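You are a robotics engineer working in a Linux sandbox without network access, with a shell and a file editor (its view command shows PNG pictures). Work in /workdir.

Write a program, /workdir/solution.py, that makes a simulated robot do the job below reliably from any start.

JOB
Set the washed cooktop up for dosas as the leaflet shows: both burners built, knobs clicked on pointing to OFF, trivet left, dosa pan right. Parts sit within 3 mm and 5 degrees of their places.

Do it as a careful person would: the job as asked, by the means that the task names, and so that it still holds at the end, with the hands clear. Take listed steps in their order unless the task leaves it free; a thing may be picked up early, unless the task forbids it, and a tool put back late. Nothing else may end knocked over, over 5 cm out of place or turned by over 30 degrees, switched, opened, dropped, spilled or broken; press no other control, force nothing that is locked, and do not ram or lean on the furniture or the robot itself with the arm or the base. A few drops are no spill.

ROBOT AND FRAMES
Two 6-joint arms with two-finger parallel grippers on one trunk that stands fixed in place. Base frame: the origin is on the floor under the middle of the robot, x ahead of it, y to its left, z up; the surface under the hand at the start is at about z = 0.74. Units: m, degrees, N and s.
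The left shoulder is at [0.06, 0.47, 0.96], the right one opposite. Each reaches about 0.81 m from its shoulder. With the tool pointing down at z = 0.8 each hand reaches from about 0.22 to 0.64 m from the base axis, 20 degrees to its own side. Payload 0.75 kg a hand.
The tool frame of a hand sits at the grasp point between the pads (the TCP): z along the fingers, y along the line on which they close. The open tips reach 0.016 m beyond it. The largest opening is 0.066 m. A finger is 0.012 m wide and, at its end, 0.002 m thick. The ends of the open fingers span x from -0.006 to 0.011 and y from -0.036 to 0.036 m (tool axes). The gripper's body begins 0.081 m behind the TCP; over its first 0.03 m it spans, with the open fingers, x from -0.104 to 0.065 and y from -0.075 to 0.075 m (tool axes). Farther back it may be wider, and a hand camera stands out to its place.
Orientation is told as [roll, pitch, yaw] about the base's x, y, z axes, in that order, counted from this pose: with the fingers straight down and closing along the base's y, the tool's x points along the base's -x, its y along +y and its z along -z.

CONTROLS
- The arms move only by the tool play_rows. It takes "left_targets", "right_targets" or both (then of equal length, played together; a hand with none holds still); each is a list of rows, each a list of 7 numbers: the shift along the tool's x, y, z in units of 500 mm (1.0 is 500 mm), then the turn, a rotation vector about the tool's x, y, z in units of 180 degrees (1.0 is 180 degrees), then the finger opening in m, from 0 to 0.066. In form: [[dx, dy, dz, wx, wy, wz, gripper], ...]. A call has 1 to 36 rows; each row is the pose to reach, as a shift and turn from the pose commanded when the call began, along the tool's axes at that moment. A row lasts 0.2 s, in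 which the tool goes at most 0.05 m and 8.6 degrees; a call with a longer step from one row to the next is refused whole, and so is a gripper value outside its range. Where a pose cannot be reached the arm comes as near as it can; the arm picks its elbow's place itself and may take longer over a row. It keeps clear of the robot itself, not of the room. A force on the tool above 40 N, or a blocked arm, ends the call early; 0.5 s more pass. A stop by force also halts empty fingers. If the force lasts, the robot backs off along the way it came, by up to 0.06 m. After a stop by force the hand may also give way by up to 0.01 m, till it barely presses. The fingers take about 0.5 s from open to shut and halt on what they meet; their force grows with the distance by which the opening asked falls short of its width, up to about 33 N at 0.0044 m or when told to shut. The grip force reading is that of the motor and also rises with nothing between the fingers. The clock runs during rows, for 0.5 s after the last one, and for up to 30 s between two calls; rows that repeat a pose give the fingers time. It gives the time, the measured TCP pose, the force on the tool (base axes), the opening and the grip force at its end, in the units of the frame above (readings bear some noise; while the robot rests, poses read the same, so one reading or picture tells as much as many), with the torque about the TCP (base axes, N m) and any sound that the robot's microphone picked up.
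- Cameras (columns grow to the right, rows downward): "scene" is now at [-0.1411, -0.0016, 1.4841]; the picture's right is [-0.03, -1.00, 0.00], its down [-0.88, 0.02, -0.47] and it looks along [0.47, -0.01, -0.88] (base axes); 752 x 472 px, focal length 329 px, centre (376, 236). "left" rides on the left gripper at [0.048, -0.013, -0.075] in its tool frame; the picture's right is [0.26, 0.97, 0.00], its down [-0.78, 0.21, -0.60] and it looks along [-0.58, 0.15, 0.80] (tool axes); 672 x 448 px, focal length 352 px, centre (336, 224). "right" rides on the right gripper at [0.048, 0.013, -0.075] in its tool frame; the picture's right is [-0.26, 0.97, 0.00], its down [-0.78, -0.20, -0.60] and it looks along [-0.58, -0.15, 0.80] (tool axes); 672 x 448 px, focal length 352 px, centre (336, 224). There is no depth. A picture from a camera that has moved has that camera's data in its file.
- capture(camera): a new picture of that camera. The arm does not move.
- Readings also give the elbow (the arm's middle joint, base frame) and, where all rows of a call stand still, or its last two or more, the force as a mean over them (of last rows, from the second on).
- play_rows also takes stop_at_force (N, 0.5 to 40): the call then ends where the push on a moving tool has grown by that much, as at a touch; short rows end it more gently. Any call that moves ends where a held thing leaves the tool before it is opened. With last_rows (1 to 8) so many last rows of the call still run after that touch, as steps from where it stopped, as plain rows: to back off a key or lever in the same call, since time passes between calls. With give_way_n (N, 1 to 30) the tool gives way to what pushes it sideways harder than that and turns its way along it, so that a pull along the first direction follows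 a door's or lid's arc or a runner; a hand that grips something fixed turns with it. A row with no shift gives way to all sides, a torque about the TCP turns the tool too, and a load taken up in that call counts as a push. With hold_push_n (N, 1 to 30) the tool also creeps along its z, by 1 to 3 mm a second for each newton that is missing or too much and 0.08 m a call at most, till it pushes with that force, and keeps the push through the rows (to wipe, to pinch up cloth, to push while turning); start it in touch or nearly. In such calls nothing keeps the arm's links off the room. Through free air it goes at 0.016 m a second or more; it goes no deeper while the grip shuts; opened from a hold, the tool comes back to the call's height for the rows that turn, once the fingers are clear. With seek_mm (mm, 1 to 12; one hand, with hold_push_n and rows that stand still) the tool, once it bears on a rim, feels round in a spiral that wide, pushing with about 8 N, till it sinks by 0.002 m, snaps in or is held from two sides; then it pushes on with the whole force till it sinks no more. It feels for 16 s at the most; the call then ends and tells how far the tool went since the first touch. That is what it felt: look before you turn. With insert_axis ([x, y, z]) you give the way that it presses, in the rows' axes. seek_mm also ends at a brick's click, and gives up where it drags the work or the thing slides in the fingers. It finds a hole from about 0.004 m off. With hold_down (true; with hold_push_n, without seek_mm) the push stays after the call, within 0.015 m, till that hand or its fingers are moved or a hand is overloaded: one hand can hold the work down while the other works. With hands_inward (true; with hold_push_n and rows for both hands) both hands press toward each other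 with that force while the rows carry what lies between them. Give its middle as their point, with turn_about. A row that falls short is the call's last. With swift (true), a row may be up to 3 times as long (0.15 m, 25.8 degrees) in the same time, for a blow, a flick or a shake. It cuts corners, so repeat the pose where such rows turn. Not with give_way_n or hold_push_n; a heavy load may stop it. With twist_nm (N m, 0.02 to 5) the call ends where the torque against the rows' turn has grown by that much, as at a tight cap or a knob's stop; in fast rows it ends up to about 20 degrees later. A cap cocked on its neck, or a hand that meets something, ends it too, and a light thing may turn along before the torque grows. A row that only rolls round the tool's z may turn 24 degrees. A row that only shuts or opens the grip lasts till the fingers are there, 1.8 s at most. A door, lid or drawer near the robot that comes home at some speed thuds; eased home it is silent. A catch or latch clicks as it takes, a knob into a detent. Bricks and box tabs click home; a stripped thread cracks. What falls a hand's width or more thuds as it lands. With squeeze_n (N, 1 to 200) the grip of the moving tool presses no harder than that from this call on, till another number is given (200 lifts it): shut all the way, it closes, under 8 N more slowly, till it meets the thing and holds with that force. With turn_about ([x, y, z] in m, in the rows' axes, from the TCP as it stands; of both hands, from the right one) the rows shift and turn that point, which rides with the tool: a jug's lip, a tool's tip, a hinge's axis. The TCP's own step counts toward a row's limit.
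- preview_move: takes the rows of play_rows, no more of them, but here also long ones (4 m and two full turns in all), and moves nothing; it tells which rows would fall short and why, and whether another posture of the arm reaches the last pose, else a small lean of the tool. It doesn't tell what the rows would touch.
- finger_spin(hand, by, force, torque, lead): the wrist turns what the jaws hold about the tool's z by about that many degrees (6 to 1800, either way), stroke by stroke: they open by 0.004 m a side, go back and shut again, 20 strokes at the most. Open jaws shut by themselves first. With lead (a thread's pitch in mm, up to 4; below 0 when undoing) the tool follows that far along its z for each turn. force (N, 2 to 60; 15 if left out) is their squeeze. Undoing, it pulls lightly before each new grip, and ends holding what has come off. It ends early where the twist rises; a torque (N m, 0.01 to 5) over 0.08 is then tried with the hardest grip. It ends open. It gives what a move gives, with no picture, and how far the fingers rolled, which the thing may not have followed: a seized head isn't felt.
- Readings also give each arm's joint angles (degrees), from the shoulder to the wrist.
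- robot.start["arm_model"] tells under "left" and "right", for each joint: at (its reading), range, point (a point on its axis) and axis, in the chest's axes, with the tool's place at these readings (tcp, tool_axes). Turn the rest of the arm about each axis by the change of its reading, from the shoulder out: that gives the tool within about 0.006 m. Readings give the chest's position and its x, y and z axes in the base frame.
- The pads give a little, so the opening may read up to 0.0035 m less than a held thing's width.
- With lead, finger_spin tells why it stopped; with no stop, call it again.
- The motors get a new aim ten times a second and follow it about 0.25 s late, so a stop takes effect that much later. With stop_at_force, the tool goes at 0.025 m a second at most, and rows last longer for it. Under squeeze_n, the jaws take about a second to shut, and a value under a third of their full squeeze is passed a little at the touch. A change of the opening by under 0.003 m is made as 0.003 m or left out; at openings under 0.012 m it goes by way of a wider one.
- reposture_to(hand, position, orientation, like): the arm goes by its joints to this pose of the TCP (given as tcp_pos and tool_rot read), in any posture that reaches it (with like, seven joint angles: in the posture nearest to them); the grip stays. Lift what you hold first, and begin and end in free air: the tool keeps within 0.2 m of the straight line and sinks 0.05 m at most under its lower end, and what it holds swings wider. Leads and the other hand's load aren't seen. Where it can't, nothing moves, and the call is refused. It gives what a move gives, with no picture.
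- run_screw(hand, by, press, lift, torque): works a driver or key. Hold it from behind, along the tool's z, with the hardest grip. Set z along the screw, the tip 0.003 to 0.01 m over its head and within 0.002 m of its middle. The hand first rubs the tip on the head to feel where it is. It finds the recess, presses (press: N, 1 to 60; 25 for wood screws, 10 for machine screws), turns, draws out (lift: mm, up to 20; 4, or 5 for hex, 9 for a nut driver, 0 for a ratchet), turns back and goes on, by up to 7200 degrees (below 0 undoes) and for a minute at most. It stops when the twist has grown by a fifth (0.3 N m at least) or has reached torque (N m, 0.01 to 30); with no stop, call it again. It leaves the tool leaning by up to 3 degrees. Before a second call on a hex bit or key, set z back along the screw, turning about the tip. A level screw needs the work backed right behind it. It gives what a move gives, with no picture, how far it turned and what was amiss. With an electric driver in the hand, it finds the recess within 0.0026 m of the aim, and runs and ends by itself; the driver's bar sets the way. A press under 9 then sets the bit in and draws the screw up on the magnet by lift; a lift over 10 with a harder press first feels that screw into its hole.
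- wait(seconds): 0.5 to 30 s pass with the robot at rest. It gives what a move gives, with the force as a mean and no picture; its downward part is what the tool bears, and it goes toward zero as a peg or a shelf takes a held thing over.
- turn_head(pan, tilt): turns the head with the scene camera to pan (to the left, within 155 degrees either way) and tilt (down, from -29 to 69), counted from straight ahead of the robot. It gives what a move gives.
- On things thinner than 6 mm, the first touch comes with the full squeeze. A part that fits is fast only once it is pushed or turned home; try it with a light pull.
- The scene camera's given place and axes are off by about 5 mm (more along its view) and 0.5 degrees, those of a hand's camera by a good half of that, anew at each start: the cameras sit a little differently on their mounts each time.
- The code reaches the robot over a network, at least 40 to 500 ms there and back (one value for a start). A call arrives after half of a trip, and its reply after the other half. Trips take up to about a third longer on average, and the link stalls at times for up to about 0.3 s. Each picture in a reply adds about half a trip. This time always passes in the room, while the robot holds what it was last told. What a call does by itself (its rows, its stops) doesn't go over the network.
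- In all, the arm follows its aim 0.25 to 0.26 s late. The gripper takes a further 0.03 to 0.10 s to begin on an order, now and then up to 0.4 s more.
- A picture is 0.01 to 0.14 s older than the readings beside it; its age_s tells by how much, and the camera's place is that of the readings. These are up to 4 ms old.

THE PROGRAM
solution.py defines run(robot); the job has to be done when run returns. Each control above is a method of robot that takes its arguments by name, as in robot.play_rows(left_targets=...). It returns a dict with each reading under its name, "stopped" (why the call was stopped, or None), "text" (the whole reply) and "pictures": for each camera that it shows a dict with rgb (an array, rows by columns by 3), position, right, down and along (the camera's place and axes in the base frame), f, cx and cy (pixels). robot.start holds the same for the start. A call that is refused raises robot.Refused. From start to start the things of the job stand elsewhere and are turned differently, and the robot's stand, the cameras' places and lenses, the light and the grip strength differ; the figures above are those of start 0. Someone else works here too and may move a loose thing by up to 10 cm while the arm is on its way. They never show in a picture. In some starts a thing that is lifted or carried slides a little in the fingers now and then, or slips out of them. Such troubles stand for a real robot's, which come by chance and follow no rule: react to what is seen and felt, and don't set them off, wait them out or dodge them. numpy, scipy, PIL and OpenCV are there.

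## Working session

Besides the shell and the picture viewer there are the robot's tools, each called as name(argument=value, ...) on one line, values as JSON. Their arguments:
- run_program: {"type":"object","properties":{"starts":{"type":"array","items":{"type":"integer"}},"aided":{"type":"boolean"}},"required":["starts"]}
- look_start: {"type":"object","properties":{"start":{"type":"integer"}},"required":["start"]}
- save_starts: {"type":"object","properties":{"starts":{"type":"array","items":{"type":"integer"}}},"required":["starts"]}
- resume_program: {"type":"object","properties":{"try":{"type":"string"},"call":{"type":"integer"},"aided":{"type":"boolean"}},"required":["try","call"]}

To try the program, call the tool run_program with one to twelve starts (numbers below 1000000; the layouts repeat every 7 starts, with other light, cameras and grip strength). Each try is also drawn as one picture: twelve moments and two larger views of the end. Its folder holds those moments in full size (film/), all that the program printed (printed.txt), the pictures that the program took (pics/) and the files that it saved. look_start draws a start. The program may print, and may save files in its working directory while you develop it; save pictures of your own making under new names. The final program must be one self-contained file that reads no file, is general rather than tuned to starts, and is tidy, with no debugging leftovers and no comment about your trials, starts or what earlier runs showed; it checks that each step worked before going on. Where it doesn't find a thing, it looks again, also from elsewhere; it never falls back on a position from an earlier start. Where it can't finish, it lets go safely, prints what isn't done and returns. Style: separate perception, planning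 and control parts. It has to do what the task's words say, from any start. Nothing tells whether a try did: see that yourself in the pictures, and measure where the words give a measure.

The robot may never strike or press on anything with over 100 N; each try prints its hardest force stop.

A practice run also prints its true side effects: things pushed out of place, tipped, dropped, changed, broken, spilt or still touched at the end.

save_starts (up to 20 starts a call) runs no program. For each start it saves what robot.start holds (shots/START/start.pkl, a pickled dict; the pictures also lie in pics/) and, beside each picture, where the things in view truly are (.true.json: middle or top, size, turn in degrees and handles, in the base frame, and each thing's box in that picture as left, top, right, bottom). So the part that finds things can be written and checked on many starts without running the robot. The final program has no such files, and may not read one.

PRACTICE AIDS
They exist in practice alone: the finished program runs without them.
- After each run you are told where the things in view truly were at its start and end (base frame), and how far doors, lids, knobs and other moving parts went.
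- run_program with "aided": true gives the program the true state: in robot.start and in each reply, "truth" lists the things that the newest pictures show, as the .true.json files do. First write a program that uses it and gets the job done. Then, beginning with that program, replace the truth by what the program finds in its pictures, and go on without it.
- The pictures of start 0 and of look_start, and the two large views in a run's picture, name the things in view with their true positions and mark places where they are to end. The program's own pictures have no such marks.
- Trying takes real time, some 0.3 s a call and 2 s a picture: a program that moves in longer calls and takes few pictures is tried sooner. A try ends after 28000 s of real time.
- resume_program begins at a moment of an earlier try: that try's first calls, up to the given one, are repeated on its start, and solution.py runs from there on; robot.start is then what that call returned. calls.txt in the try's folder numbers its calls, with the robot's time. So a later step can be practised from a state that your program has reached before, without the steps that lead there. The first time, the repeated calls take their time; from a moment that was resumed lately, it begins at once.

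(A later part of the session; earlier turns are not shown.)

```bash
cd /workdir; cat dev/pb_hands.py; cat dev/pd_job.py
```

```text
from pa_looks import *  #dev

# ======================================================================================
# Control 3: taking a part and putting it down with one hand.
# ======================================================================================

HOVER = {Cup: 0.037, Tray: 0.012, Crown: 0.015, Knob: 0.016, Support: 0.014, Trivet: 0.012}
WEIGHT = {Cup: 1.0, Tray: 0.5, Crown: 1.0, Knob: 0.2, Support: 2.3, Trivet: 1.5}
# How far a part shifts and turns in a grip, in mm and degrees about the tool's axes.
PLAY = {Cup: ((1.5, 1.5, 2), (3, 4, 4)), Tray: ((1.5, 0.5, 1.2), (1.2, 3, 3)), Crown: ((1.5, 1.5, 2), (3, 4, 4)),
        Knob: ((1.5, 1, 2), (1.2, 3, 1)), Support: ((1.5, 1.5, 2), (3, 4, 4)), Trivet: ((1.5, 1.5, 1), (1, 1, 1.5))}
DEPTH_ERROR = 0.014  # a support or trivet in the hand is this much farther from the camera than it seems
LIGHT_SQUEEZE, FULL_SQUEEZE = 16, 200
ROCKING_PUSH, KNOB_PUSHES = 9, (16, 23, 28, 33)


class Handler(Crew):
    def confirm(self, arm, part):
        """Makes sure that the part lies where it was thought to, and the same way round."""
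        view, shape = self.snap(arm), part.shape
        if not self.spot(view, part):
            self.miss(part)
            raise Setback(f"the {shape.name} is not where it was")
        if shape.period == 360:
            found = sight(view, shape, part.pose, self.world.mask_for(view, part), head_start=shape.least_lead)
            if abs(wrap(yaw_of(found.pose) - yaw_of(part.pose))) > 20:
                self.world.put(part, found.pose, leeway(shape, (4, 4, 1), 0.5, 4))
                self.spot(view, part)
                raise Setback(f"the {shape.name} is turned another way")

    def approach(self, arm, part, grip):
        """Comes to a stop just short of the grip, looking at the part on the way."""
        def stance(back):
            return backed(part.pose @ grip.taking[0], back)

        relief = Relief(self.world, [part])
        backs = [back for back in (FAR, 0.08) if joint_margin(arm.hand.joints_for(stance(back))) > 0
                 and all(room(relief, stance(share * back), OPEN) > 0.005 for share in (1, 0.7))]
        arm.opening = OPEN if backs else grip.opening
        for back in backs[:1]:
            self.travel(arm, stance(back))
            self.confirm(arm, part)
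            arm.opening = grip.opening
            arm.glide(stance(NEAR), CARRY)
        if not backs:
            self.travel(arm, stance(NEAR))
        self.confirm(arm, part)
        if np.isinf(stance_cost(arm.hand, Relief(self.world, [part]), part.pose @ grip.taking, grip.opening)):
            raise Setback("there is no room for the grip")
        arm.settle(stance(NEAR), FINGERTIP, tolerance=1.5 * MM)

    def reach_in(self, arm, tool):
        """Goes down to a grip. Fingers that have sunk too deep could hook the part, so they are drawn up again."""
        arm.glide(shifted(tool, -1.5 * MM * UP), SLOW, free=False)
        if (arm.tool - tool)[2, 3] < -4 * MM:
            log("SETBACK too deep", (arm.tool - tool)[2, 3] / MM)  #dev
            arm.settle(tool, FINGERTIP, tolerance=2.5 * MM, height_tolerance=3 * MM)
        log("at grip", difference(tool, arm.tool) / U6, "dz", (arm.tool - tool)[2, 3] / MM)  #dev
        if difference(tool, arm.tool)[2] < -4.5 * MM:
            raise Setback("the fingers have met something")

    def holds(self, arm, grip):
        """Whether the fingers are shut on the part, and it hasn't swung round between them since."""
        fits = abs(arm.gap - grip.width) < min(6 * MM, 0.5 * grip.width)
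        return arm.opening == 0 and fits and arm.gap > arm.first_gap - 2.5 * MM

    def check_hold(self, arm, grip):
        if not self.holds(arm, grip):
            raise Setback("the grip doesn't hold")

    def rock(self, arm, part, grip):
        """Grips lightly with the fingertips pressed on the table, and rocks through the grip's poses."""
        self.reach_in(arm, part.pose @ grip.taking[0])
        arm.load = -ROCKING_PUSH
        arm.glide(shifted(part.pose @ grip.taking[0], -2 * MM * UP), CREEP, free=False)
        arm.set_opening(0, rows=6, squeeze_n=LIGHT_SQUEEZE)
        log("rock from", difference(part.pose @ grip.taking[0], arm.tool) / U6, arm.gap / MM)  #dev
        self.check_hold(arm, grip)
        start = shifted(arm.tool, -MM * UP) @ inverse(grip.taking[0])
        arm.follow([leg_through(arm.hand, start @ grip.taking)], 1.5 * CREEP, free=False)
        log("rocked", difference(part.pose @ grip.taking[-1], arm.tool) / U6, arm.gap / MM)  #dev

    def take(self, arm, part, grip):
        world = self.world
        self.approach(arm, part, grip)
        log_truth(self, part, "before")  #dev
        if len(grip.taking) > 1:
            self.rock(arm, part, grip)
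            held = inverse(grip.holding)
        else:
            self.reach_in(arm, part.pose @ grip.taking[0])
            held = inverse(arm.tool) @ part.pose @ grip.taking[0] @ inverse(grip.holding)
        arm.set_opening(0, rows=4, squeeze_n=FULL_SQUEEZE)
        log("gap", arm.gap / MM, self.link.readings[arm.name + "_gripper_force"])  #dev
        self.check_hold(arm, grip)
        aside = way_out(Relief(world, [part]), part.shape, part.pose)
        part.shape, part.fallen = part.shape.guises[0], False
        world.put(part, held, slack(held, *PLAY[type(part.shape)]), arm.hand)
        arm.load = WEIGHT[type(part.shape)]
        log("aside", aside / MM)  #dev
        steps = [0 * UP, EASE, aside + 2 * MM * UP, aside + 0.028 * UP]
        arm.follow([leg_through(arm.hand, [shifted(arm.tool, step) for step in steps])], SLOW)
        self.check_hold(arm, grip)
        self.spot(self.snap(arm), part)
        log("gap", arm.gap / MM, "in hand", difference(inverse(grip.holding), part.pose) / U6, self.link.readings[arm.name + "_contact_force"])  #dev
        log_truth(self, part, "lifted")  #dev

    def look(self, arm, part):
        return self.spot(self.get_bearings(arm), part)

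    def put(self, arm, part, seat, grip):
        """Brings the held part to a seat (in the cooktop's frame) and lets go of it."""
        world, kind = self.world, type(part.shape)
        touching = seat @ grip.leaving[0] @ inverse(grip.holding)

        def stance(height):
            return shifted(world.cooktop.pose @ touching, height * UP) @ inverse(part.pose)

        self.travel(arm, stance(HOVER[kind] + 0.02), carried=part, pace=CARRY)
        self.check_hold(arm, grip)
        world.loosen(part, slack(part.pose, (1, 0.3, 0.7), (0.5, 0.75 * PLAY[kind][1][1], 0.5)))
        self.look(arm, part)
        log("gap", arm.gap / MM, "in hand", difference(inverse(grip.holding), part.pose) / U6, self.link.readings[arm.name + "_contact_force"])  #dev
        arm.glide(stance(HOVER[kind]), SLOW)
        world.loosen(part, slack(part.pose, 0.3, 0.3))
        self.look(arm, part)
        self.check_hold(arm, grip)
        log_truth(self, part, "hover")  #dev
        if kind is Knob and abs(seat[0, 3] - Cooktop.DIAL_X) < MM:
            self.thread(arm, part, stance, grip)
            self.click(arm, part, KNOB_PUSHES if grip.width < 0.02 else ())
        elif kind in (Support, Trivet):
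            sight = stance(0)[:3, :3] @ (part.pose - arm.hand.mount)[:3, 3]
            self.lay(arm, part, shifted(stance(0), -DEPTH_ERROR * sight * [1, 1, 0]))
        else:
            self.land(arm, part, stance, grip)
        self.snap(arm); log_truth(self, part, "down")  #dev
        self.let_go(arm, part, seat, grip)

    def land(self, arm, part, stance, grip):
        kind = type(part.shape)
        arm.settle(stance(HOVER[kind]), part.pose[:3, 3])
        landing = stance(-2 * MM) @ inverse(grip.leaving[0]) @ grip.leaving
        arm.follow([leg_through(arm.hand, [arm.tool, *landing])], SLOW if kind is Cup else CREEP, free=False)
        log("down", (arm.tool @ part.pose - landing[-1] @ part.pose)[:3, 3] / MM - 2 * UP, difference(landing[-1], arm.tool)[3:] / DEG, self.link.readings[arm.name + "_contact_force"])  #dev
        if (arm.tool @ part.pose - landing[-1] @ part.pose)[2, 3] > 9 * MM:
            raise Setback(f"the {part.shape.name} doesn't go down")
        arm.relax()

    def lay(self, arm, part, tool, height=2.5 * MM):
        """Holds the part true just over its seat, so that it settles straight down when the fingers open.
        The lead that the arm takes on against a touch is not kept, as it would drive a finger into the part."""
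        target, bias = shifted(tool, height * UP), arm.bias
        arm.glide(target, CREEP, free=False)
        arm.settle(target, part.pose[:3, 3], tolerance=0.7 * MM, height_tolerance=2 * MM, tries=6)
        arm.bias = bias
        log("laid", (arm.tool @ part.pose - tool @ part.pose)[:3, 3] / MM, difference(tool, arm.tool)[3:] / DEG)  #dev

    def thread(self, arm, knob, stance, grip):
        """Lowers a knob over its spindle, trying again a little to each side if need be, and turns it true."""
        for aside in (0 * UP, 0 * UP, *rim_points(2.2 * MM, 0, 6, arc=(0, 300))):
            arm.settle(shifted(stance(HOVER[Knob]), aside), knob.pose[:3, 3], tolerance=0.6 * MM)
            self.link.sounds = ""
            arm.glide(shifted(stance(7 * MM), aside), CREEP, free=False)
            arm.load = -4
            arm.glide(shifted(stance(2 * MM), aside), CREEP, free=False)
            log("thread", (arm.tool @ knob.pose - stance(0) @ knob.pose)[:3, 3] / MM, yaw_of(arm.tool @ inverse(stance(0))), self.link.readings[arm.name + "_contact_force"])  #dev
            on_spindle = (arm.tool @ knob.pose - stance(0) @ knob.pose)[2, 3] < 6.5 * MM
            if not on_spindle:
                log("SETBACK in thread", aside / MM)  #dev
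                arm.load = 0.0
                arm.glide(shifted(stance(HOVER[Knob]), aside), CREEP)
            self.world.loosen(knob, slack(knob.pose, 0.7, (0.7, 2, 0.7)))
            self.look(arm, knob)
            if on_spindle:
                return self.turn_true(arm, knob, stance(0) @ knob.pose)
            self.check_hold(arm, grip)
        raise Setback("the knob doesn't go onto its spindle")

    def turn_true(self, arm, knob, goal):
        """Turns a knob about its spindle until it points as the goal does."""
        for _ in range(3):
            where = arm.tool @ knob.pose
            angle = wrap(yaw_of(goal) - yaw_of(where))
            log("turn true", angle, self.link.readings[arm.name + "_wrist_torque"])  #dev
            if abs(angle) < 1:
                return
            arm.glide(hinge(where[:3, 3], rot_z(angle)) @ arm.tool, CREEP, free=False)

    def click(self, arm, knob, pushes):
        """Pushes a knob down, harder each time, until it is heard to snap on."""
        def snapped():
            return "snap" in self.link.sounds or "click" in self.link.sounds

        tool = arm.tool
        for push in pushes:
            if not snapped():
                arm.load = -push
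                arm.glide(shifted(tool, -MM * UP), CREEP, free=False)
                self.link.call("wait", seconds=0.5)
                log("press", push, (arm.tool - tool)[:3, 3] / MM, self.link.readings[arm.name + "_contact_force"], self.link.sounds)  #dev
        arm.relax()
        if snapped():
            self.clicked.add(knob)

    def lay_swung(self, arm, tray, seat):
        """Lets a tray that has swung round in the fingers hang freely, and lays it over its well right side up."""
        world, goal = self.world, self.world.cooktop.pose @ seat
        arm.follow([leg_through(arm.hand, [arm.tool, raised(arm.hand, arm.tool, goal[2, 3] + 0.2)])], SLOW)
        grip = swung_grip(tray.pose, -arm.tool[2, :3])
        world.put(tray, inverse(grip.holding), spread(10, 3), arm.hand)
        self.link.capture("scene"); log_truth(self, tray, "hanging")  #dev
        tool = goal @ grip.turned(Stances(Relief(world), tray.shape, goal).best(arm.hand, grip, False)[1]).leaving[0]
        self.travel(arm, shifted(tool, 0.03 * UP), carried=tray, pace=CARRY)
        self.get_bearings(arm)
        self.link.capture("scene"); log_truth(self, tray, "over")  #dev
        arm.glide(tool, SLOW, free=False)
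        self.link.capture("scene"); log_truth(self, tray, "down")  #dev
        self.let_go(arm, tray, seat, grip, 0.085)

    def let_go(self, arm, part, seat, grip, retreat=NEAR):
        self.expect_at(part, seat)
        arm.set_opening(grip.opening, rows=4, squeeze_n=FULL_SQUEEZE)
        arm.load = 0.0
        arm.glide(backed(arm.tool, retreat), SLOW)

    def expect_at(self, part, seat):
        self.world.put(part, self.world.cooktop.pose @ seat, leeway(part.shape, (3, 3, 0.6), 0.6, 3))

    def adjust(self, arm, part, seat, grip, via=()):
        """Corrects a part by what it was seen to be off from above. The slanting view from the grip is less true,
        so it only tells how far the part has been moved since. It is lifted, or slid `via` shifts from its seat."""
        world, kind = self.world, type(part.shape)
        correction = world.cooktop.pose @ seat @ inverse(part.pose)
        self.approach(arm, part, grip)
        self.reach_in(arm, part.pose @ grip.holding)
        world.loosen(part, leeway(part.shape, 2, 1, 1))
        self.spot(self.snap(arm), part)
        goal, held = correction @ part.pose, inverse(arm.tool) @ part.pose
        log_truth(self, part, "before")  #dev
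        arm.set_opening(0, rows=4, squeeze_n=FULL_SQUEEZE)
        self.check_hold(arm, grip)
        world.put(part, held, slack(held, *PLAY[kind]), arm.hand)
        if kind is not Knob and not via:
            arm.load = WEIGHT[kind]
            arm.glide(shifted(arm.tool, 5 * MM * UP), CREEP, free=False)
        self.spot(self.snap(arm), part)
        log("gap", arm.gap / MM, "moved in hand", difference(held, part.pose) / U6); log_truth(self, part, "lifted")  #dev
        if kind is Knob:
            self.link.sounds = ""
            self.turn_true(arm, part, goal)
            self.click(arm, part, KNOB_PUSHES)
        else:
            for shift in via:
                self.lay(arm, part, shifted(goal, shift) @ inverse(part.pose), 0)
                self.snap(arm); log_truth(self, part, "via")  #dev
            self.lay(arm, part, goal @ inverse(part.pose), 0 if via else 1.5 * MM)
        self.snap(arm); log_truth(self, part, "down")  #dev
        self.let_go(arm, part, seat, grip)

    def reach_into_well(self, arm, tool, opening):
        """Goes by the cooktop alone, as a tray is not seen well from close by."""
        arm.opening = opening
        self.travel(arm, backed(self.world.cooktop.pose @ tool, NEAR))
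        self.get_bearings(arm)
        arm.settle(backed(self.world.cooktop.pose @ tool, NEAR), FINGERTIP)
        self.reach_in(arm, self.world.cooktop.pose @ tool)

    def reseat(self, arm, tray, seat, grip):
        """Lifts a tray out of its well and lays it in again, without turning it."""
        self.reach_into_well(arm, seat @ grip.taking[0], grip.opening)
        arm.set_opening(0, rows=4, squeeze_n=FULL_SQUEEZE)
        log("gap", arm.gap / MM, "well"); self.snap(arm); log_truth(self, tray, "gripped")  #dev
        self.check_hold(arm, grip)
        landing = self.world.cooktop.pose @ seat @ grip.leaving
        over = shifted(landing[0], EASE)
        arm.follow([leg_through(arm.hand, [arm.tool, raised(arm.hand, arm.tool, over[2, 3]), over])], SLOW)
        arm.settle(over, FINGERTIP)
        log("gap", arm.gap / MM, "over"); self.snap(arm); log_truth(self, tray, "over")  #dev
        arm.follow([leg_through(arm.hand, [arm.tool, *landing])], CREEP, free=False)
        log("gap", arm.gap / MM, "down"); self.snap(arm); log_truth(self, tray, "down")  #dev
        self.let_go(arm, tray, seat, grip)

    def centre(self, arm, tray, seat, grip, overshoot):
        """Pushes a tray to the middle of its well, backward and then forward, with the open fingers in its hole.
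        It aims past the middle by a share of what the tray is off."""
        off = (inverse(self.world.cooktop.pose) @ tray.pose - seat)[:3, 3] * [1, 1, 0]
        aimed = shifted(seat, -overshoot * off)

        def stance(shift=0):
            return self.world.cooktop.pose @ aimed @ shifted(grip.holding, shift)

        self.reach_into_well(arm, aimed @ grip.holding, OPEN)
        ahead = unit((grip.taking[1] - grip.taking[0])[:3, 3])
        for way, spare in ((-ahead, 0), (ahead, 1.4 * MM)):
            for share in (0.7, 0.9, 1, 1):
                here = inverse(self.world.cooktop.pose @ aimed) @ arm.tool
                gone, stroke = (here - grip.holding)[:3, 3], centring_stroke(here, way) - spare
                if stroke > 0.8 * MM:
                    rise = gone[2] / 2 * UP
                    stroke = centring_stroke(shifted(here, -rise), way) - spare
                    arm.glide(stance((gone @ way + share * stroke) * way + rise), CREEP)
                here = inverse(self.world.cooktop.pose @ aimed) @ arm.tool; log("stroke", way @ ahead, "spare", centring_stroke(here, way) / MM, "along", (here - grip.holding)[:3, 3] @ ahead / MM, "aside", (here - grip.holding)[:3, 3] @ np.cross(UP, ahead) / MM, "z", (here - grip.holding)[2, 3] / MM)  #dev
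            self.snap(arm); log_truth(self, tray, "stroke"); log("ahead", ahead, "seat", (self.world.cooktop.pose @ seat)[:3, 3] / MM)  #dev
        arm.glide(stance(), CREEP)
        arm.glide(backed(stance(), NEAR), SLOW)
        self.expect_at(tray, seat)

    def back_off(self, arm):
        """Opens the hand, after lowering what it still holds onto whatever is under it, and draws it back."""
        for part in self.world.parts:
            if part.holder is arm.hand:
                if arm.gap > 2 * MM:
                    drop = Relief(self.world).above(apply(arm.tool @ part.pose, part.shape.skin), 0).min()
                    with suppress(Setback):
                        arm.glide(shifted(arm.tool, -max(drop, 0) * UP), SLOW, free=False)
                part.pose = arm.tool @ part.pose
                self.miss(part, fallen=True)
        arm.load, arm.bias = 0.0, np.zeros(6)
        gripped = arm.opening == 0
        if gripped:
            arm.set_opening(max(arm.gap + 0.014, arm.former_opening), rows=4, squeeze_n=FULL_SQUEEZE)
        if gripped or Relief(self.world).above(apply(arm.tool, FINGERTIP), 0.03) < 0.02:
            with suppress(Setback):
                arm.glide(backed(arm.tool, NEAR + 0.005), SLOW)
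from pc_pan import *  #dev

# ======================================================================================
# The job.
# ======================================================================================


@dataclass(eq=False)
class Place:
    """Where the leaflet wants a part: on which side (1 is left), and its pose in the cooktop's frame."""
    kind: type
    side: int
    x: float
    z: float
    yaw: float
    part: Thing = None
    pushes: int = 0

    @property
    def seat(self):
        return flat_pose(self.x, self.side * Cooktop.BURNER_Y, self.z, self.yaw)

    @property
    def name(self):
        return ("left " if self.side > 0 else "right ") + self.kind.name


def leaflet():
    """The places in the leaflet's order."""
    steps = ((Cup, (1, -1), 0, -0.0699, 0), (Tray, (1, -1), 0, -0.0109, 0), (Crown, (1, -1), 0, -0.004, 0),
             (Knob, (1, -1), Cooktop.DIAL_X, 0.004, 0), (Support, (-1, 1), 0, 0.001, 45),
             (Trivet, (1,), 0, Trivet.perch, -90), (Pan, (-1,), 0, Pan.perch, -65))
    return [Place(kind, side, x, z, yaw) for kind, sides, x, z, yaw in steps for side in sides]


# Shares of what the job allows. Parts that others are put on may still be nudged, so they need more margin.
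AIMED_MISFIT = {Cup: 0.85, Tray: 0.52, Crown: 0.85, Knob: 0.85, Support: 0.7, Trivet: 0.75, Pan: 0.68}


class Cook(PanHandler):
    TRIES = 20
    STOPOVER_X = -0.148

    def __init__(self, robot):
        self.places = leaflet()
        super().__init__(robot, [place.kind() for place in sorted(self.places, key=lambda place: -place.kind().radius)])

    def below(self, place, kind):
        return next(other for other in self.places if other.kind is kind and other.side == place.side)

    def misfit(self, place):
        """How far the part is from its place, as a share of what the job allows. Heights are seen less well."""
        miss, period = inverse(self.world.cooktop.pose @ place.seat) @ place.part.pose, place.kind.period
        yaw = wrap(yaw_of(miss), period) if period else 0
        distance = math.hypot(*miss[:2, 3], max(abs(miss[2, 3]) - 0.5 * MM, 0))
        return max(distance / (3 * MM), lean_of(miss) / 5, abs(yaw) / 5)

    def close_by(self, place):
        return norm((place.part.pose - self.world.cooktop.pose @ place.seat)[:3, 3]) < 0.13

    def choose(self, place):
        """The free part of the right kind that lies farthest to the place's side."""
        free = [part for part in self.world.parts if isinstance(part.shape, place.kind) and part not in self.seated]
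        for _ in range(2):
            if any(part.pose is None for part in free):
                self.survey(free)
        free = [part for part in free if part.pose is not None]
        if not free:
            raise Impasse(f"no {place.kind.name} is to be found")
        near = [part for part in free if norm((part.pose - self.world.cooktop.pose @ place.seat)[:2, 3]) < 0.03]
        return near[0] if near else max(free, key=lambda part: place.side * part.pose[1, 3])

    def tray_offset(self, place):
        tray = self.below(place, Tray)
        return (tray.part.pose - self.world.cooktop.pose @ tray.seat)[:3, 3] * [1, 1, 0]

    def aim_for(self, place):
        """The place's pose. A support goes down close round its tray, so it gives way a little to that."""
        goal = self.world.cooktop.pose @ place.seat
        return shifted(goal, 0.3 * self.tray_offset(place)) if place.kind is Support else goal

    def stopovers(self, period):
        return [self.world.cooktop.pose @ flat_pose(self.STOPOVER_X, 0, 0, yaw)
                for yaw in range(0, period or 1, max(15, period // 12))]

    def ways(self, place, goal):
        """The ways to move a part toward its goal, the gentlest first, each as a method and its plan."""
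        world, part = self.world, place.part
        if place.kind is Tray and self.close_by(place):
            place.pushes += 1
            if norm((part.pose - goal)[:2, 3]) < 5.5 * MM and place.pushes < 5:
                overshoot = 0.25 if place.pushes == 1 else 0.7
                yield partial(self.centre, overshoot=overshoot), plan_adjustment(world, part, goal)
            place.pushes = 0
            yield self.reseat, plan_reseating(world, part, goal)
        elif place.kind in (Knob, Support, Trivet) and self.misfit(place) < 2.7:
            if place.kind is Support and norm(off := self.tray_offset(place)) > 1.8 * MM:
                draw_tray_along = partial(self.adjust, via=(off, -Support.CLEARANCE * unit(off)))
                yield draw_tray_along, plan_adjustment(world, part, shifted(goal, -0.3 * off))
            yield self.adjust, plan_adjustment(world, part, goal)
        yield self.deliver, plan_move(world, part, goal, self.stopovers(place.kind.period))
        if isinstance(part.shape, ToppledCup):
            yield self.lay_clear, plan_clearing(world, part, goal, self.stopovers(ToppledCup.period))

    def bring(self, place):
        """Makes one move that brings the part to its place, or nearer to it."""
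        part, cooktop, goal = place.part, self.world.cooktop.pose, self.aim_for(place)
        if place.kind is Pan:
            return (self.adjust_pan if part.pose[2, 3] > cooktop[2, 3] else self.move_pan)(part, goal)
        for method, move in self.ways(place, goal):
            if move is not None:
                log("=====", place.name, move.hand.name, "" if method == self.deliver else "adjust", getattr(method, "func", method).__name__ + " shove" * ("via" in getattr(method, "keywords", ())), "tilt", 180 - lean_of(move.grip.taking[0]), 180 - lean_of(move.grip.leaving[0]), "w", move.grip.width / MM, "cost", move.cost, "goal", (inverse(cooktop) @ move.goal)[:3, 3] / MM, yaw_of(inverse(cooktop) @ move.goal))  #dev
                return method(self.arm_of(move.hand), part, inverse(cooktop) @ move.goal, move.grip)
        self.miss(part)
        raise Setback(f"no grip on the {part.shape.name} is in reach")

    def deliver(self, arm, part, seat, grip):
        """Takes a part and puts it on its seat, trying again while the hand still has it. At last it is laid aside,
        unless it is a tray, which would be hard to pick up there."""
        self.take(arm, part, grip)
        aside = [] if isinstance(part.shape, Tray) else [flat_pose(self.STOPOVER_X, 0, 0, yaw_of(seat))]
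        for seat in [seat] * 3 + aside:
            try:
                return self.put(arm, part, seat, grip)
            except Setback as setback:
                log("SETBACK in put", why(), arm.gap / MM)  #dev
                if part.holder is None:
                    raise
                self.link.call("wait", seconds=0.5)
                if not self.holds(arm, grip):
                    if norm((arm.tool @ part.pose - self.world.cooktop.pose @ seat)[:3, 3]) < 0.03:
                        return self.let_go(arm, part, seat, grip)
                    if isinstance(part.shape, Tray) and arm.gap < 0.03 and "left the tool" not in str(setback):
                        return self.lay_swung(arm, part, seat)
                    raise
                arm.load = WEIGHT[type(part.shape)]
                arm.glide(shifted(arm.tool, 0.02 * UP), SLOW)
                self.world.loosen(part, slack(part.pose, *PLAY[type(part.shape)]))
        raise Setback(f"the {part.shape.name} doesn't go onto its place")

    def lay_clear(self, arm, cup, seat, grip):
        self.deliver(arm, cup, seat, grip)
        cup.shape = ToppledCup()
        self.expect_at(cup, seat)

    def sits(self, place, allowed):
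        """Looks whether the part is in its place, and a support's tray still is. A support that leans rides on it."""
        view = self.verify(place.part)
        log_misfit(self, place)  #dev
        if place.kind is Knob:
            return place.part in self.clicked
        if place.kind is Support:
            tray = self.below(place, Tray)
            self.world.loosen(tray.part, leeway(tray.kind, (2, 2, 0), 0, 0))
            self.world.observe(view, tray.part)
            log_misfit(self, tray)  #dev
            riding = lean_of(inverse(self.world.cooktop.pose) @ place.part.pose) > 0.4
            return max(self.misfit(place), self.misfit(tray), 0.9 * riding) < allowed
        return self.misfit(place) < allowed

    def accept(self, place):
        """Cups and crowns serve as landmarks from now on; their sockets leave them little play."""
        self.seated.add(place.part)
        if place.kind in (Cup, Crown):
            seat = self.world.cooktop.pose @ place.seat
            where = shifted(seat, (place.part.pose - seat)[:3, 3] * [0.5, 0.5, 0])
            self.world.put(place.part, where, leeway(place.kind, (0.35, 0.35, 0.05), 0.05, 0))

    def fill(self, place):
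        """Works on a place until its part is seen to sit there. The longer that takes, the less margin is asked."""
        allowed = AIMED_MISFIT[place.kind]
        for _ in range(self.TRIES):
            try:
                place.part = self.choose(place)
                if self.close_by(place):
                    if self.sits(place, allowed):
                        return self.accept(place)
                    allowed = min(allowed + 0.05, 0.92)
                self.bring(place)
            except Setback:
                log("SETBACK", why())  #dev
                self.let_go_of_all()
        raise Impasse(f"the {place.name} doesn't come to sit in its place")

    def let_go_of_all(self):
        for arm in self.arms:
            self.back_off(arm)

    def set_up(self):
        self.find_cooktop()
        for arm in self.arms:
            self.calibrate(arm)
        self.survey(self.world.parts)

    def recheck(self, place):
        """Looks at a part again after the work on the others, and puts it right if it has been moved."""
        with suppress(Setback):
            self.verify(place.part)
            log_misfit(self, place)  #dev
        if place.part.pose is None or self.misfit(place) > 0.92:
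            self.seated.discard(place.part)
            self.fill(place)

    def work(self):
        for place in self.places:
            checkpoint(self)  #dev
            if place.part not in self.seated:
                self.fill(place)
        self.recheck(next(place for place in self.places if place.kind is Trivet))

    def clear_hands(self):
        self.let_go_of_all()
        for arm in self.arms:
            with suppress(Setback):
                self.park(arm)

    def left_undone(self):
        return [place.name for place in self.places if place.part not in self.seated or self.misfit(place) > 1]


def run(robot):
    cook = Cook(robot)
    try:
        cook.set_up()
        cook.work()
    except Exception as trouble:
        print("Stopped:", trouble)
        import traceback; log(traceback.format_exc())  #dev
    if cook.world.cooktop.pose is not None:
        cook.clear_hands()
    undone = cook.left_undone()
    print("Not in place: " + ", ".join(undone) if undone else "The cooktop is set up for dosas.")
```

```bash
cd /workdir; cat dev/p7_paths.py; cat dev/p8b_pan.py
```

```text
from p6_search import *  #dev

# ======================================================================================
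# Planning 1: what stands in the way, and paths that keep clear of it.
# ======================================================================================

OPEN = 0.066
FINGERTIP = np.array([0.0042, 0.0, 0.016])
EASE = 0.012 * UP


def lattice(xs, ys, zs, step=0.015):
    axes = [np.linspace(low, high, int(np.ceil((high - low) / step)) + 1) for low, high in (xs, ys, zs)]
    return block(*axes)


def shell(xs, ys, zs):
    points = lattice(xs, ys, zs)
    return points[np.isclose(points[:, :, None], np.array([xs, ys, zs])).any((1, 2))]


BODY = np.vstack([shell((-0.104, 0.065), (-0.075, 0.075), (-0.115, -0.081)),
                  shell((0.03, 0.07), (-0.035, 0.035), (-0.1, -0.066)),
                  lattice((-0.11, 0.07), (-0.06, 0.06), (-0.15, -0.15), 0.03),
                  lattice((-0.05, 0.05), (-0.05, 0.05), (-0.24, -0.24), 0.05)])


def finger_points(gap, shares=(0, 0.1, 0.2, 0.35, 0.5, 0.75, 1, 1.25)):
    """Points along the edges of both fingers, in the tool frame."""
    tip = np.array([(-0.6, 0, 16), (9, 0, 16), (9, 2.5, 16), (-0.6, 2.5, 16)])
    root = np.array([(-21, 5, -40), (21, 5, -40), (21, 27, -40), (-21, 27, -40)])
    points = np.vstack([tip + share * (root - tip) for share in shares])
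    return np.vstack([Fingers(gap).points(points, side) for side in (-1, 1)])


class Relief:
    """The height of the table and of all that stands on it, as a map."""
    CELL, CORNER, SIZE = 0.0025, np.array([-0.3, -1.0]), (600, 800)

    def __init__(self, world, without=()):
        cooktop = world.cooktop.pose
        self.heights = np.full(self.SIZE, world.table_height, np.float32)
        self.paint(apply(cooktop, Cooktop.hulls[0]))
        for y in (-Cooktop.BURNER_Y, Cooktop.BURNER_Y):
            self.paint(apply(cooktop, rim_points(Cooktop.WELL_RADIUS, Cooktop.SOCKET_TOP, 40, (0, y))), sunk=True)
            self.paint(apply(cooktop, rim_points(0.004, 0.017, 8, (Cooktop.DIAL_X, y))))
        for hull in Cooktop.SURROUNDINGS:
            self.paint(apply(cooktop, hull))
        for hull in (PLATFORM, *ARM_BASES):
            self.paint(hull)
        for part in world.parts:
            if part.pose is not None and part.holder is None and part not in without:
                for hull in part.shape.hulls:
                    self.paint(apply(part.pose, hull))
        self._widened = {}

    def cells(self, points):
        return np.rint((points[..., :2] - self.CORNER) / self.CELL).astype(np.int32)

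    def paint(self, hull, sunk=False):
        cells = self.cells(hull).clip(0, np.subtract(self.SIZE, 1))
        low, high = cells.min(0), cells.max(0) + 1
        patch, top = self.heights[low[0]:high[0], low[1]:high[1]], hull[:, 2].max()
        mask = np.zeros(patch.shape, np.uint8)
        cv2.fillConvexPoly(mask, cv2.convexHull(np.int32((cells - low)[:, ::-1])), 1)
        patch[(mask > 0) & (sunk | (patch < top))] = top

    def above(self, points, berth):
        """The points' heights over the highest thing within `berth` of each."""
        radius = round(berth / self.CELL)
        if radius not in self._widened:
            self._widened[radius] = widened(self.heights, radius)
        cells = self.cells(points).clip(0, np.subtract(self.SIZE, 1))
        return points[..., 2] - self._widened[radius][cells[..., 0], cells[..., 1]]


def leg_through(hand, tools):
    """The joints through tool poses that lie close together, or None if they leave the arm's range."""
    leg = [hand.joints_for(tool) for tool in tools]
    margins = [joint_margin(joints) for joints in leg]
    if not min(margins) > min(margins[0] - 2, -4) or np.abs(np.diff(leg, axis=0)).max() > 60:
        return None
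    return np.array(leg)


def improved(joints, miss, free):
    """The joints after a step of the free ones that makes `miss(joints)` least."""
    steps = np.eye(6)[free]
    slopes = np.array([miss(joints + 0.01 * step) - miss(joints) for step in steps]).T / 0.01
    return joints - np.linalg.lstsq(slopes, miss(joints), rcond=None)[0] @ steps


def with_joint_at_rest(hand, leg, resting):
    """A leg that takes the fingertips the same way; the hand turns a little instead of that joint."""
    def miss(joints):
        here = hand.tool(joints)
        return np.r_[apply(here, FINGERTIP) - apply(wanted, FINGERTIP), 0.02 * difference(wanted, here)[3:]]

    steps, free = [leg[0]], np.delete(range(6), resting)
    for wanted in map(hand.tool, leg[1:]):
        steps.append(reduce(lambda joints, _: improved(joints, miss, free), range(3), steps[-1]))
    return np.array(steps)


def straight(hand, first, last):
    shift, rotation = last[:3, 3] - first[:3, 3], turn_vector(first[:3, :3].T @ last[:3, :3])
    shares = np.linspace(0, 1, 2 + int(norm(shift) / 0.02 + norm(rotation) / 0.15))
    return leg_through(hand, [pose(first[:3, 3] + s * shift, first[:3, :3] @ turn(s * rotation)) for s in shares])


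def sweep(hand, first, last, steady=False):
    """The joints from one pose to another at an even height; if `steady`, with no more tilting than is needed."""
    ends = [hand.joints_for(first), hand.joints_for(last)]
    if joint_margin(ends[1]) < -4:
        return None
    leg = []
    for share in np.linspace(0, 1, 3 + int(np.abs(ends[1] - ends[0]).max() / 5)):
        joints = ends[0] + share * (ends[1] - ends[0])
        tool = hand.tool(joints)
        if steady:
            wrist, level = apply(tool, (0, 0, -HAND)), unit(first[2, :3] + share * (last[2, :3] - first[2, :3]))
            axes = turn(np.cross(tool[:3, :3] @ level, UP)) @ tool[:3, :3]
            tool = pose(wrist + HAND * axes[:, 2], axes)
        tool[2, 3] = first[2, 3] + share * (last[2, 3] - first[2, 3])
        evened = hand.joints_for(tool)
        leg.append(evened if joint_margin(evened) > -4 and np.abs(evened - joints).max() < 40 else joints)
    return np.array(leg)


def raised(hand, tool, height):
    """The pose lifted to a height, and drawn toward the shoulder where that is out of reach."""
    lifted = shifted(tool, UP * max(height - tool[2, 3], 0))
    inward = unit(hand.linkage.shoulder - apply(lifted, (0, 0, -HAND))) * [1, 1, 0]
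    for back in np.arange(0, 0.1, 0.01):
        if joint_margin(hand.joints_for(shifted(lifted, back * inward))) > 0:
            return shifted(lifted, back * inward)
    return lifted


def route(hand, relief, first, last, carried=None, clearance=0.02):
    """Legs that lead up, across as low as is clear, and down again; None if there are none."""
    points = np.vstack([BODY, finger_points(OPEN)])
    if carried is not None:
        points = np.vstack([points, apply(carried.pose, carried.shape.skin)])
    height = min(first[2, 3], last[2, 3])
    while height < 1.25:
        start, end = raised(hand, first, height), raised(hand, last, height)
        legs = [straight(hand, first, start), sweep(hand, start, end, carried is not None), straight(hand, end, last)]
        if any(leg is None for leg in legs):
            return None
        between = np.vstack([legs[1], (legs[1][1:] + legs[1][:-1]) / 2])
        room = min(relief.above(apply(hand.tool(joints), points), 0.015).min() for joints in between)
        if room >= clearance:
            return legs
        height += np.clip(clearance - room, 0.01, 0.03)
    return None


def way_out(relief, shape, part_pose):
    """The least shift that eases a part off the table and out from under and beside whatever stands higher."""
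    points = apply(part_pose, shape.skin) + EASE
    for distance in np.arange(0, 0.041, 0.005) if part_pose[2, 3] < relief.heights.min() + 0.02 else ():
        shifts = [distance * rot_z(heading)[:, 0] for heading in range(0, 360, 20)]
        clear = [shift for shift in shifts if relief.above(points + shift, 0.0075).min() > 0]
        if clear:
            return clear[np.argmax(np.array(clear) @ np.mean(clear, axis=0))] + EASE
    return EASE


def tool_facing(heading, tilt, spin):
    """Tool axes with the fingers leaning by `tilt` toward `heading`, then rolled by `spin`."""
    return rot_z(heading) @ rot_y(-tilt) @ rot_z(spin) @ FINGERS_DOWN


def heading_to(hand, point):
    x, y = point[:2] - hand.linkage.shoulder[:2]
    return math.atan2(y, x) / DEG


def viewpoints(hand, relief, target, distance, elevation=80, heading=None):
    """Tool poses, best first, from which the camera sees a point clear of the fingers."""
    sight = hand.mount[:3, :3] @ unit(np.array([0, -0.12, 1]))
    points, found = np.vstack([BODY, finger_points(OPEN)]), []
    for tilt in range(-30, 61, 10):
        for spin in range(-165, 166, 15):
            axes = tool_facing(heading_to(hand, target), tilt, spin)
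            way = axes @ sight
            tool = pose(target - distance * way - axes @ hand.mount[:3, 3], axes)
            margin = joint_margin(hand.joints_for(tool))
            if margin > 3 and relief.above(apply(tool, points), 0.02).min() > 0.03:
                cost = abs(math.asin(-way[2]) / DEG - elevation) + 0.04 * abs(spin) + max(12 - margin, 0)
                if heading is not None:
                    cost += 0.3 * abs(wrap(math.atan2(way[1], way[0]) / DEG - heading))
                found.append((cost, tool))
    return [tool for _, tool in sorted(found, key=lambda entry: entry[0])]
from p8_grips import *  #dev

# ======================================================================================
# Planning 3: the pan. It takes two hands to bear it, but it lies where only the right one reaches.
# So that hand drags it to the mouth of the lane in front of the cooktop, stands it on its rim and
# pushes it up the lane, the table bearing it all the while. Then both hands lift it.
# The pan's x points to the ear that the right hand pinches.
# ======================================================================================

LANE_MOUTH = (PLATFORM[:, 0].max() + 0.155, -0.52)
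LAUNCH_YAW, LANE_YAW, MEETING_Y = -73, -83, -0.16
RIM_GRIPS = grips((112, 0, 14.5), 90, 4.7, 15, (0, -15, 15, -30, 30), lean=47, depth=8)
RIM_GRIP = grips((112, 0, 14.5), 90, 5.3, 24, (-3,), lean=56, depth=11)[0].turned(205)
WEDGE, LEAST_BEND = 35, 33


def ear_pinch(wedge):
    """The tool's pose for pinching the ear from its side. While the pan lies flat the hand has to come from
    above, with the ear wedged aslant between the fingers; it squares up as the pan is stood on its rim."""
    square = rot_y(-3.4) @ rot_z(200) @ rot_x(90)
    axes, overlap = square @ rot_x(wedge), 0.032
    gap = overlap * math.tan(wedge * DEG) + 0.004 / math.cos(wedge * DEG)
    edge = np.array([0.15, 0, 0.0205]) - 0.021 * square[:, 2]
    return pose(edge + axes @ ((0, gap / 2, overlap) - FINGERTIP), axes)


EAR_PINCH = Grip([ear_pinch(0)], ear_pinch(0), [ear_pinch(0)], 4.5 * MM, 18 * MM, 0.0)
WEDGED_PINCH = replace(EAR_PINCH, taking=[ear_pinch(WEDGE)], opening=34 * MM)


def launch_pose(world):
    return flat_pose(*LANE_MOUTH, world.table_height, LAUNCH_YAW)


def at_launch(world, where):
    miss = difference(launch_pose(world), where)
    return norm(miss[:2]) < 0.018 and abs(miss[5]) < 10 * DEG


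def sliding(*corners):
    """Flat poses close together, from each of these to the next."""
    path = [corners[0]]
    for first, last in zip(corners, corners[1:]):
        shift, swing = (last - first)[:3, 3], wrap(yaw_of(last) - yaw_of(first))
        path += [flat_pose(*(first[:3, 3] + share * shift), yaw_of(first) + share * swing)
                 for share in stepped(0, 1, 1 + int(norm(shift) / 0.03 + abs(swing) / 12))]
    return path


def reach_along(hand, relief, path, grip):
    """For how many of the pan's poses the hand can keep a grip, and at what cost."""
    cost, count = stance_cost(hand, relief, [path[0] @ grip.holding], grip.opening), 0
    while np.isfinite(cost) and count < len(path):
        tool = path[count] @ grip.holding
        if joint_margin(hand.joints_for(tool)) < 3 or room(relief, tool, grip.opening) < 0.01:
            break
        count += 1
    for count in range(count, 1, -1):
        tools = [step @ grip.holding for step in path[:count]]
        last = stance_cost(hand, relief, tools[-1:], grip.opening)
        if np.isfinite(last) and leg_through(hand, tools) is not None:
            return count, grip.cost + cost + last
    return 0, np.inf


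def plan_drag(world, pan):
    """The grip on the rim and the pan's path that bring it nearest to the lane's mouth."""
    relief, hand, goal = Relief(world, [pan]), world.hands["right"], launch_pose(world)
    x, y, z = goal[:3, 3]
    wide = [flat_pose(x + 0.08, y - 0.02, z, yaw_of(end)) for end in (pan.pose, goal)]
    aside = shifted(pan.pose, (0, -0.05, 0))
    options = [grip.turned(angle) for angle in range(0, 360, 15) if abs(wrap(angle, 180)) > 25 for grip in RIM_GRIPS]
    for corners in ([], wide, [aside, *wide]) if pan.pose[0, 3] < x + 0.06 else (wide, [aside, *wide]):
        path = sliding(pan.pose, *corners, goal)
        if any(relief.above(apply(step, pan.shape.skin), 0.005).min() < -0.004 for step in path[1:]):
            continue
        reaches = [reach_along(hand, relief, path, grip) for grip in options]
        best = min(range(len(options)), key=lambda index: reaches[index][1] - 2 * reaches[index][0]
                   - 20 * (reaches[index][0] == len(path)))
        if reaches[best][0]:
            return options[best], path[:reaches[best][0]]
    return None


def attitude(yaw, pitch, roll):
    """The pan's axes with the pinched ear raised by `pitch` and the side toward the hand by `roll`."""
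    return rot_z(yaw) @ rot_y(-pitch) @ rot_x(-roll)


def standing(shape, x, y, floor, *angles):
    """The pan's pose with its lowest point at the height `floor`."""
    axes = attitude(*angles)
    return pose((x, y, floor - (shape.skin @ axes[2]).min()), axes)


def rolled(shape, start, floor, attitudes):
    """The pan's poses as it rolls through these attitudes without sliding."""
    path = [start]
    for axes in attitudes:
        low = shape.skin[np.argmin(shape.skin @ (axes + path[-1][:3, :3])[2])]
        x, y, _ = apply(path[-1], low) - axes @ low
        path.append(pose((x, y, floor - (shape.skin @ axes[2]).min()), axes))
    return path[1:]


def stepped(first, last, count):
    return np.linspace(first, last, count + 1)[1:]


def plan_rearing(world, pan):
    """The load on the hand and its pose, for each step of standing the pan on its rim and pushing it up the lane."""
    corners = ((0, 0), (20, 20), (45, 45), (45, 88), (-10, 88))
    here, yaw = pan.pose, yaw_of(pan.pose)
    steps = [(0.0, here @ ear_pinch(WEDGE))]
    for first, last, load in zip(corners, corners[1:], (6.5, 6.0, 2.0, 0.0)):
        angles = stepped(first, last, 10)
        path = rolled(pan.shape, here, world.table_height, [attitude(yaw, *pair) for pair in angles])
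        steps += [(load, step @ ear_pinch(max(WEDGE - roll, 0))) for step, (_, roll) in zip(path, angles)]
        here = path[-1]
    lane = (PLATFORM[:, 0].max() + apply(world.cooktop.pose, (Cooktop.FRONT, 0, 0))[0]) / 2 - 0.01
    path = [standing(pan.shape, x, y, world.table_height, heading, *corners[-1])
            for x, y, heading in stepped((*here[:2, 3], yaw), (lane, MEETING_Y, LANE_YAW), 16)]
    return steps + [(-3.0, step @ EAR_PINCH.holding) for step in path]


def bearings(pan):
    """The pan's x, y, the height of its lowest point, and its attitude."""
    angles = Rotation.from_matrix(pan.pose[:3, :3]).as_euler("ZYX", degrees=True) * [1, -1, -1]
    return np.r_[pan.pose[:2, 3], apply(pan.pose, pan.shape.skin)[:, 2].min(), angles]


def plan_lift(pan, goal):
    """The pan's poses from the lane up to the height that it is carried at."""
    first = bearings(pan)
    last = np.r_[first[:2], goal[2, 3] + 0.036, 0.8 * first[3:] + [0.2 * yaw_of(goal), 0, 0]]
    return [standing(pan.shape, *step) for step in stepped(first, last, 12)]


def plan_carry(pan, goal):
    """The pan's poses across to a place over its goal, while it is levelled."""
    last = (*goal[:2, 3], goal[2, 3] + 0.03, yaw_of(goal), 0, 0)
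    return [standing(pan.shape, *step) for step in stepped(bearings(pan), last, 12)]


def with_elbow_bent(hand, tools):
    """A pinch lets the hand swivel about its closing line. It does so along the path, where it would overstretch."""
    for angle in sorted(range(-25, 26), key=abs):
        turned = [tool @ hinge(FINGERTIP, rot_y(part)) for tool, part in zip(tools, stepped(0, angle, len(tools)))]
        if hand.joints_for(turned[-1])[ELBOW] > LEAST_BEND:
            if angle: log("swivel", angle)  #dev
            return turned
    return tools


def nearest(poses, here):
    return int(np.argmin([norm(difference(here, other) * np.repeat([1, 0.15], 3)) for other in poses]))
```

```bash
cd /workdir; ls runs | tail -8; ls runs/109_start225; sed -n '425,452p' runs/109_start225/calls.txt | cut -c1-260; echo; ls runs/111_start225 runs/114_start225; cat dev/drv.py
```

```text
109_start233
109_start234
109_start235
110_start225
111_start225
112_start225
113_start225
114_start225
calls.txt
film
film.png
pics
printed.txt
solution.py
425 1048.9 s capture
426 1049.2 s capture
427 1051.7 s play_rows
428 1051.7 s capture
429 1052.1 s capture
430 1054.1 s play_rows
431 1055.7 s play_rows
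432 1058.6 s play_rows
433 1060.2 s play_rows
434 1063.1 s play_rows
435 1069.8 s play_rows
436 1075.8 s play_rows
437 1075.8 s capture
438 1083.8 s play_rows
439 1086.0 s play_rows
440 1086.0 s capture
441 1094.3 s play_rows
442 1095.7 s play_rows
443 1095.7 s capture
444 1100.9 s play_rows
445 1101.0 s capture
446 1107.4 s play_rows
447 1107.4 s capture
448 1111.3 s play_rows
449 1111.3 s capture
450 1115.6 s play_rows
451 1119.3 s play_rows
452 1119.4 s capture

runs/111_start225:
calls.txt
film
film.png
log.pkl
log.txt
pics
printed.txt
solution.py
start.pkl
state_031.pkl
state_052.pkl
state_074.pkl
state_118.pkl
state_162.pkl
state_185.pkl
state_205.pkl
state_233.pkl
state_281.pkl
state_320.pkl
state_342.pkl
state_386.pkl
state_415.pkl
state_428.pkl
state_436.pkl
state_449.pkl

runs/114_start225:
calls.txt
film
film.png
log.pkl
log.txt
pics
printed.txt
solution.py
start.pkl
state_453.pkl
from pd_job import *
import pd_job,devlog,pickle,traceback
def main(robot,resume=None,go=None,draw=True):
    devlog.S.update(f=open('log.txt','w'),keep=True,draw=draw); pickle.dump(robot.start,open('start.pkl','wb'))
    try:
        if resume: (go or Cook.work)(devlog.resumed(robot,*resume))
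        else: pd_job.run(robot)
    except Exception: print(traceback.format_exc()[-300:]); log(traceback.format_exc())
    log_save()
```

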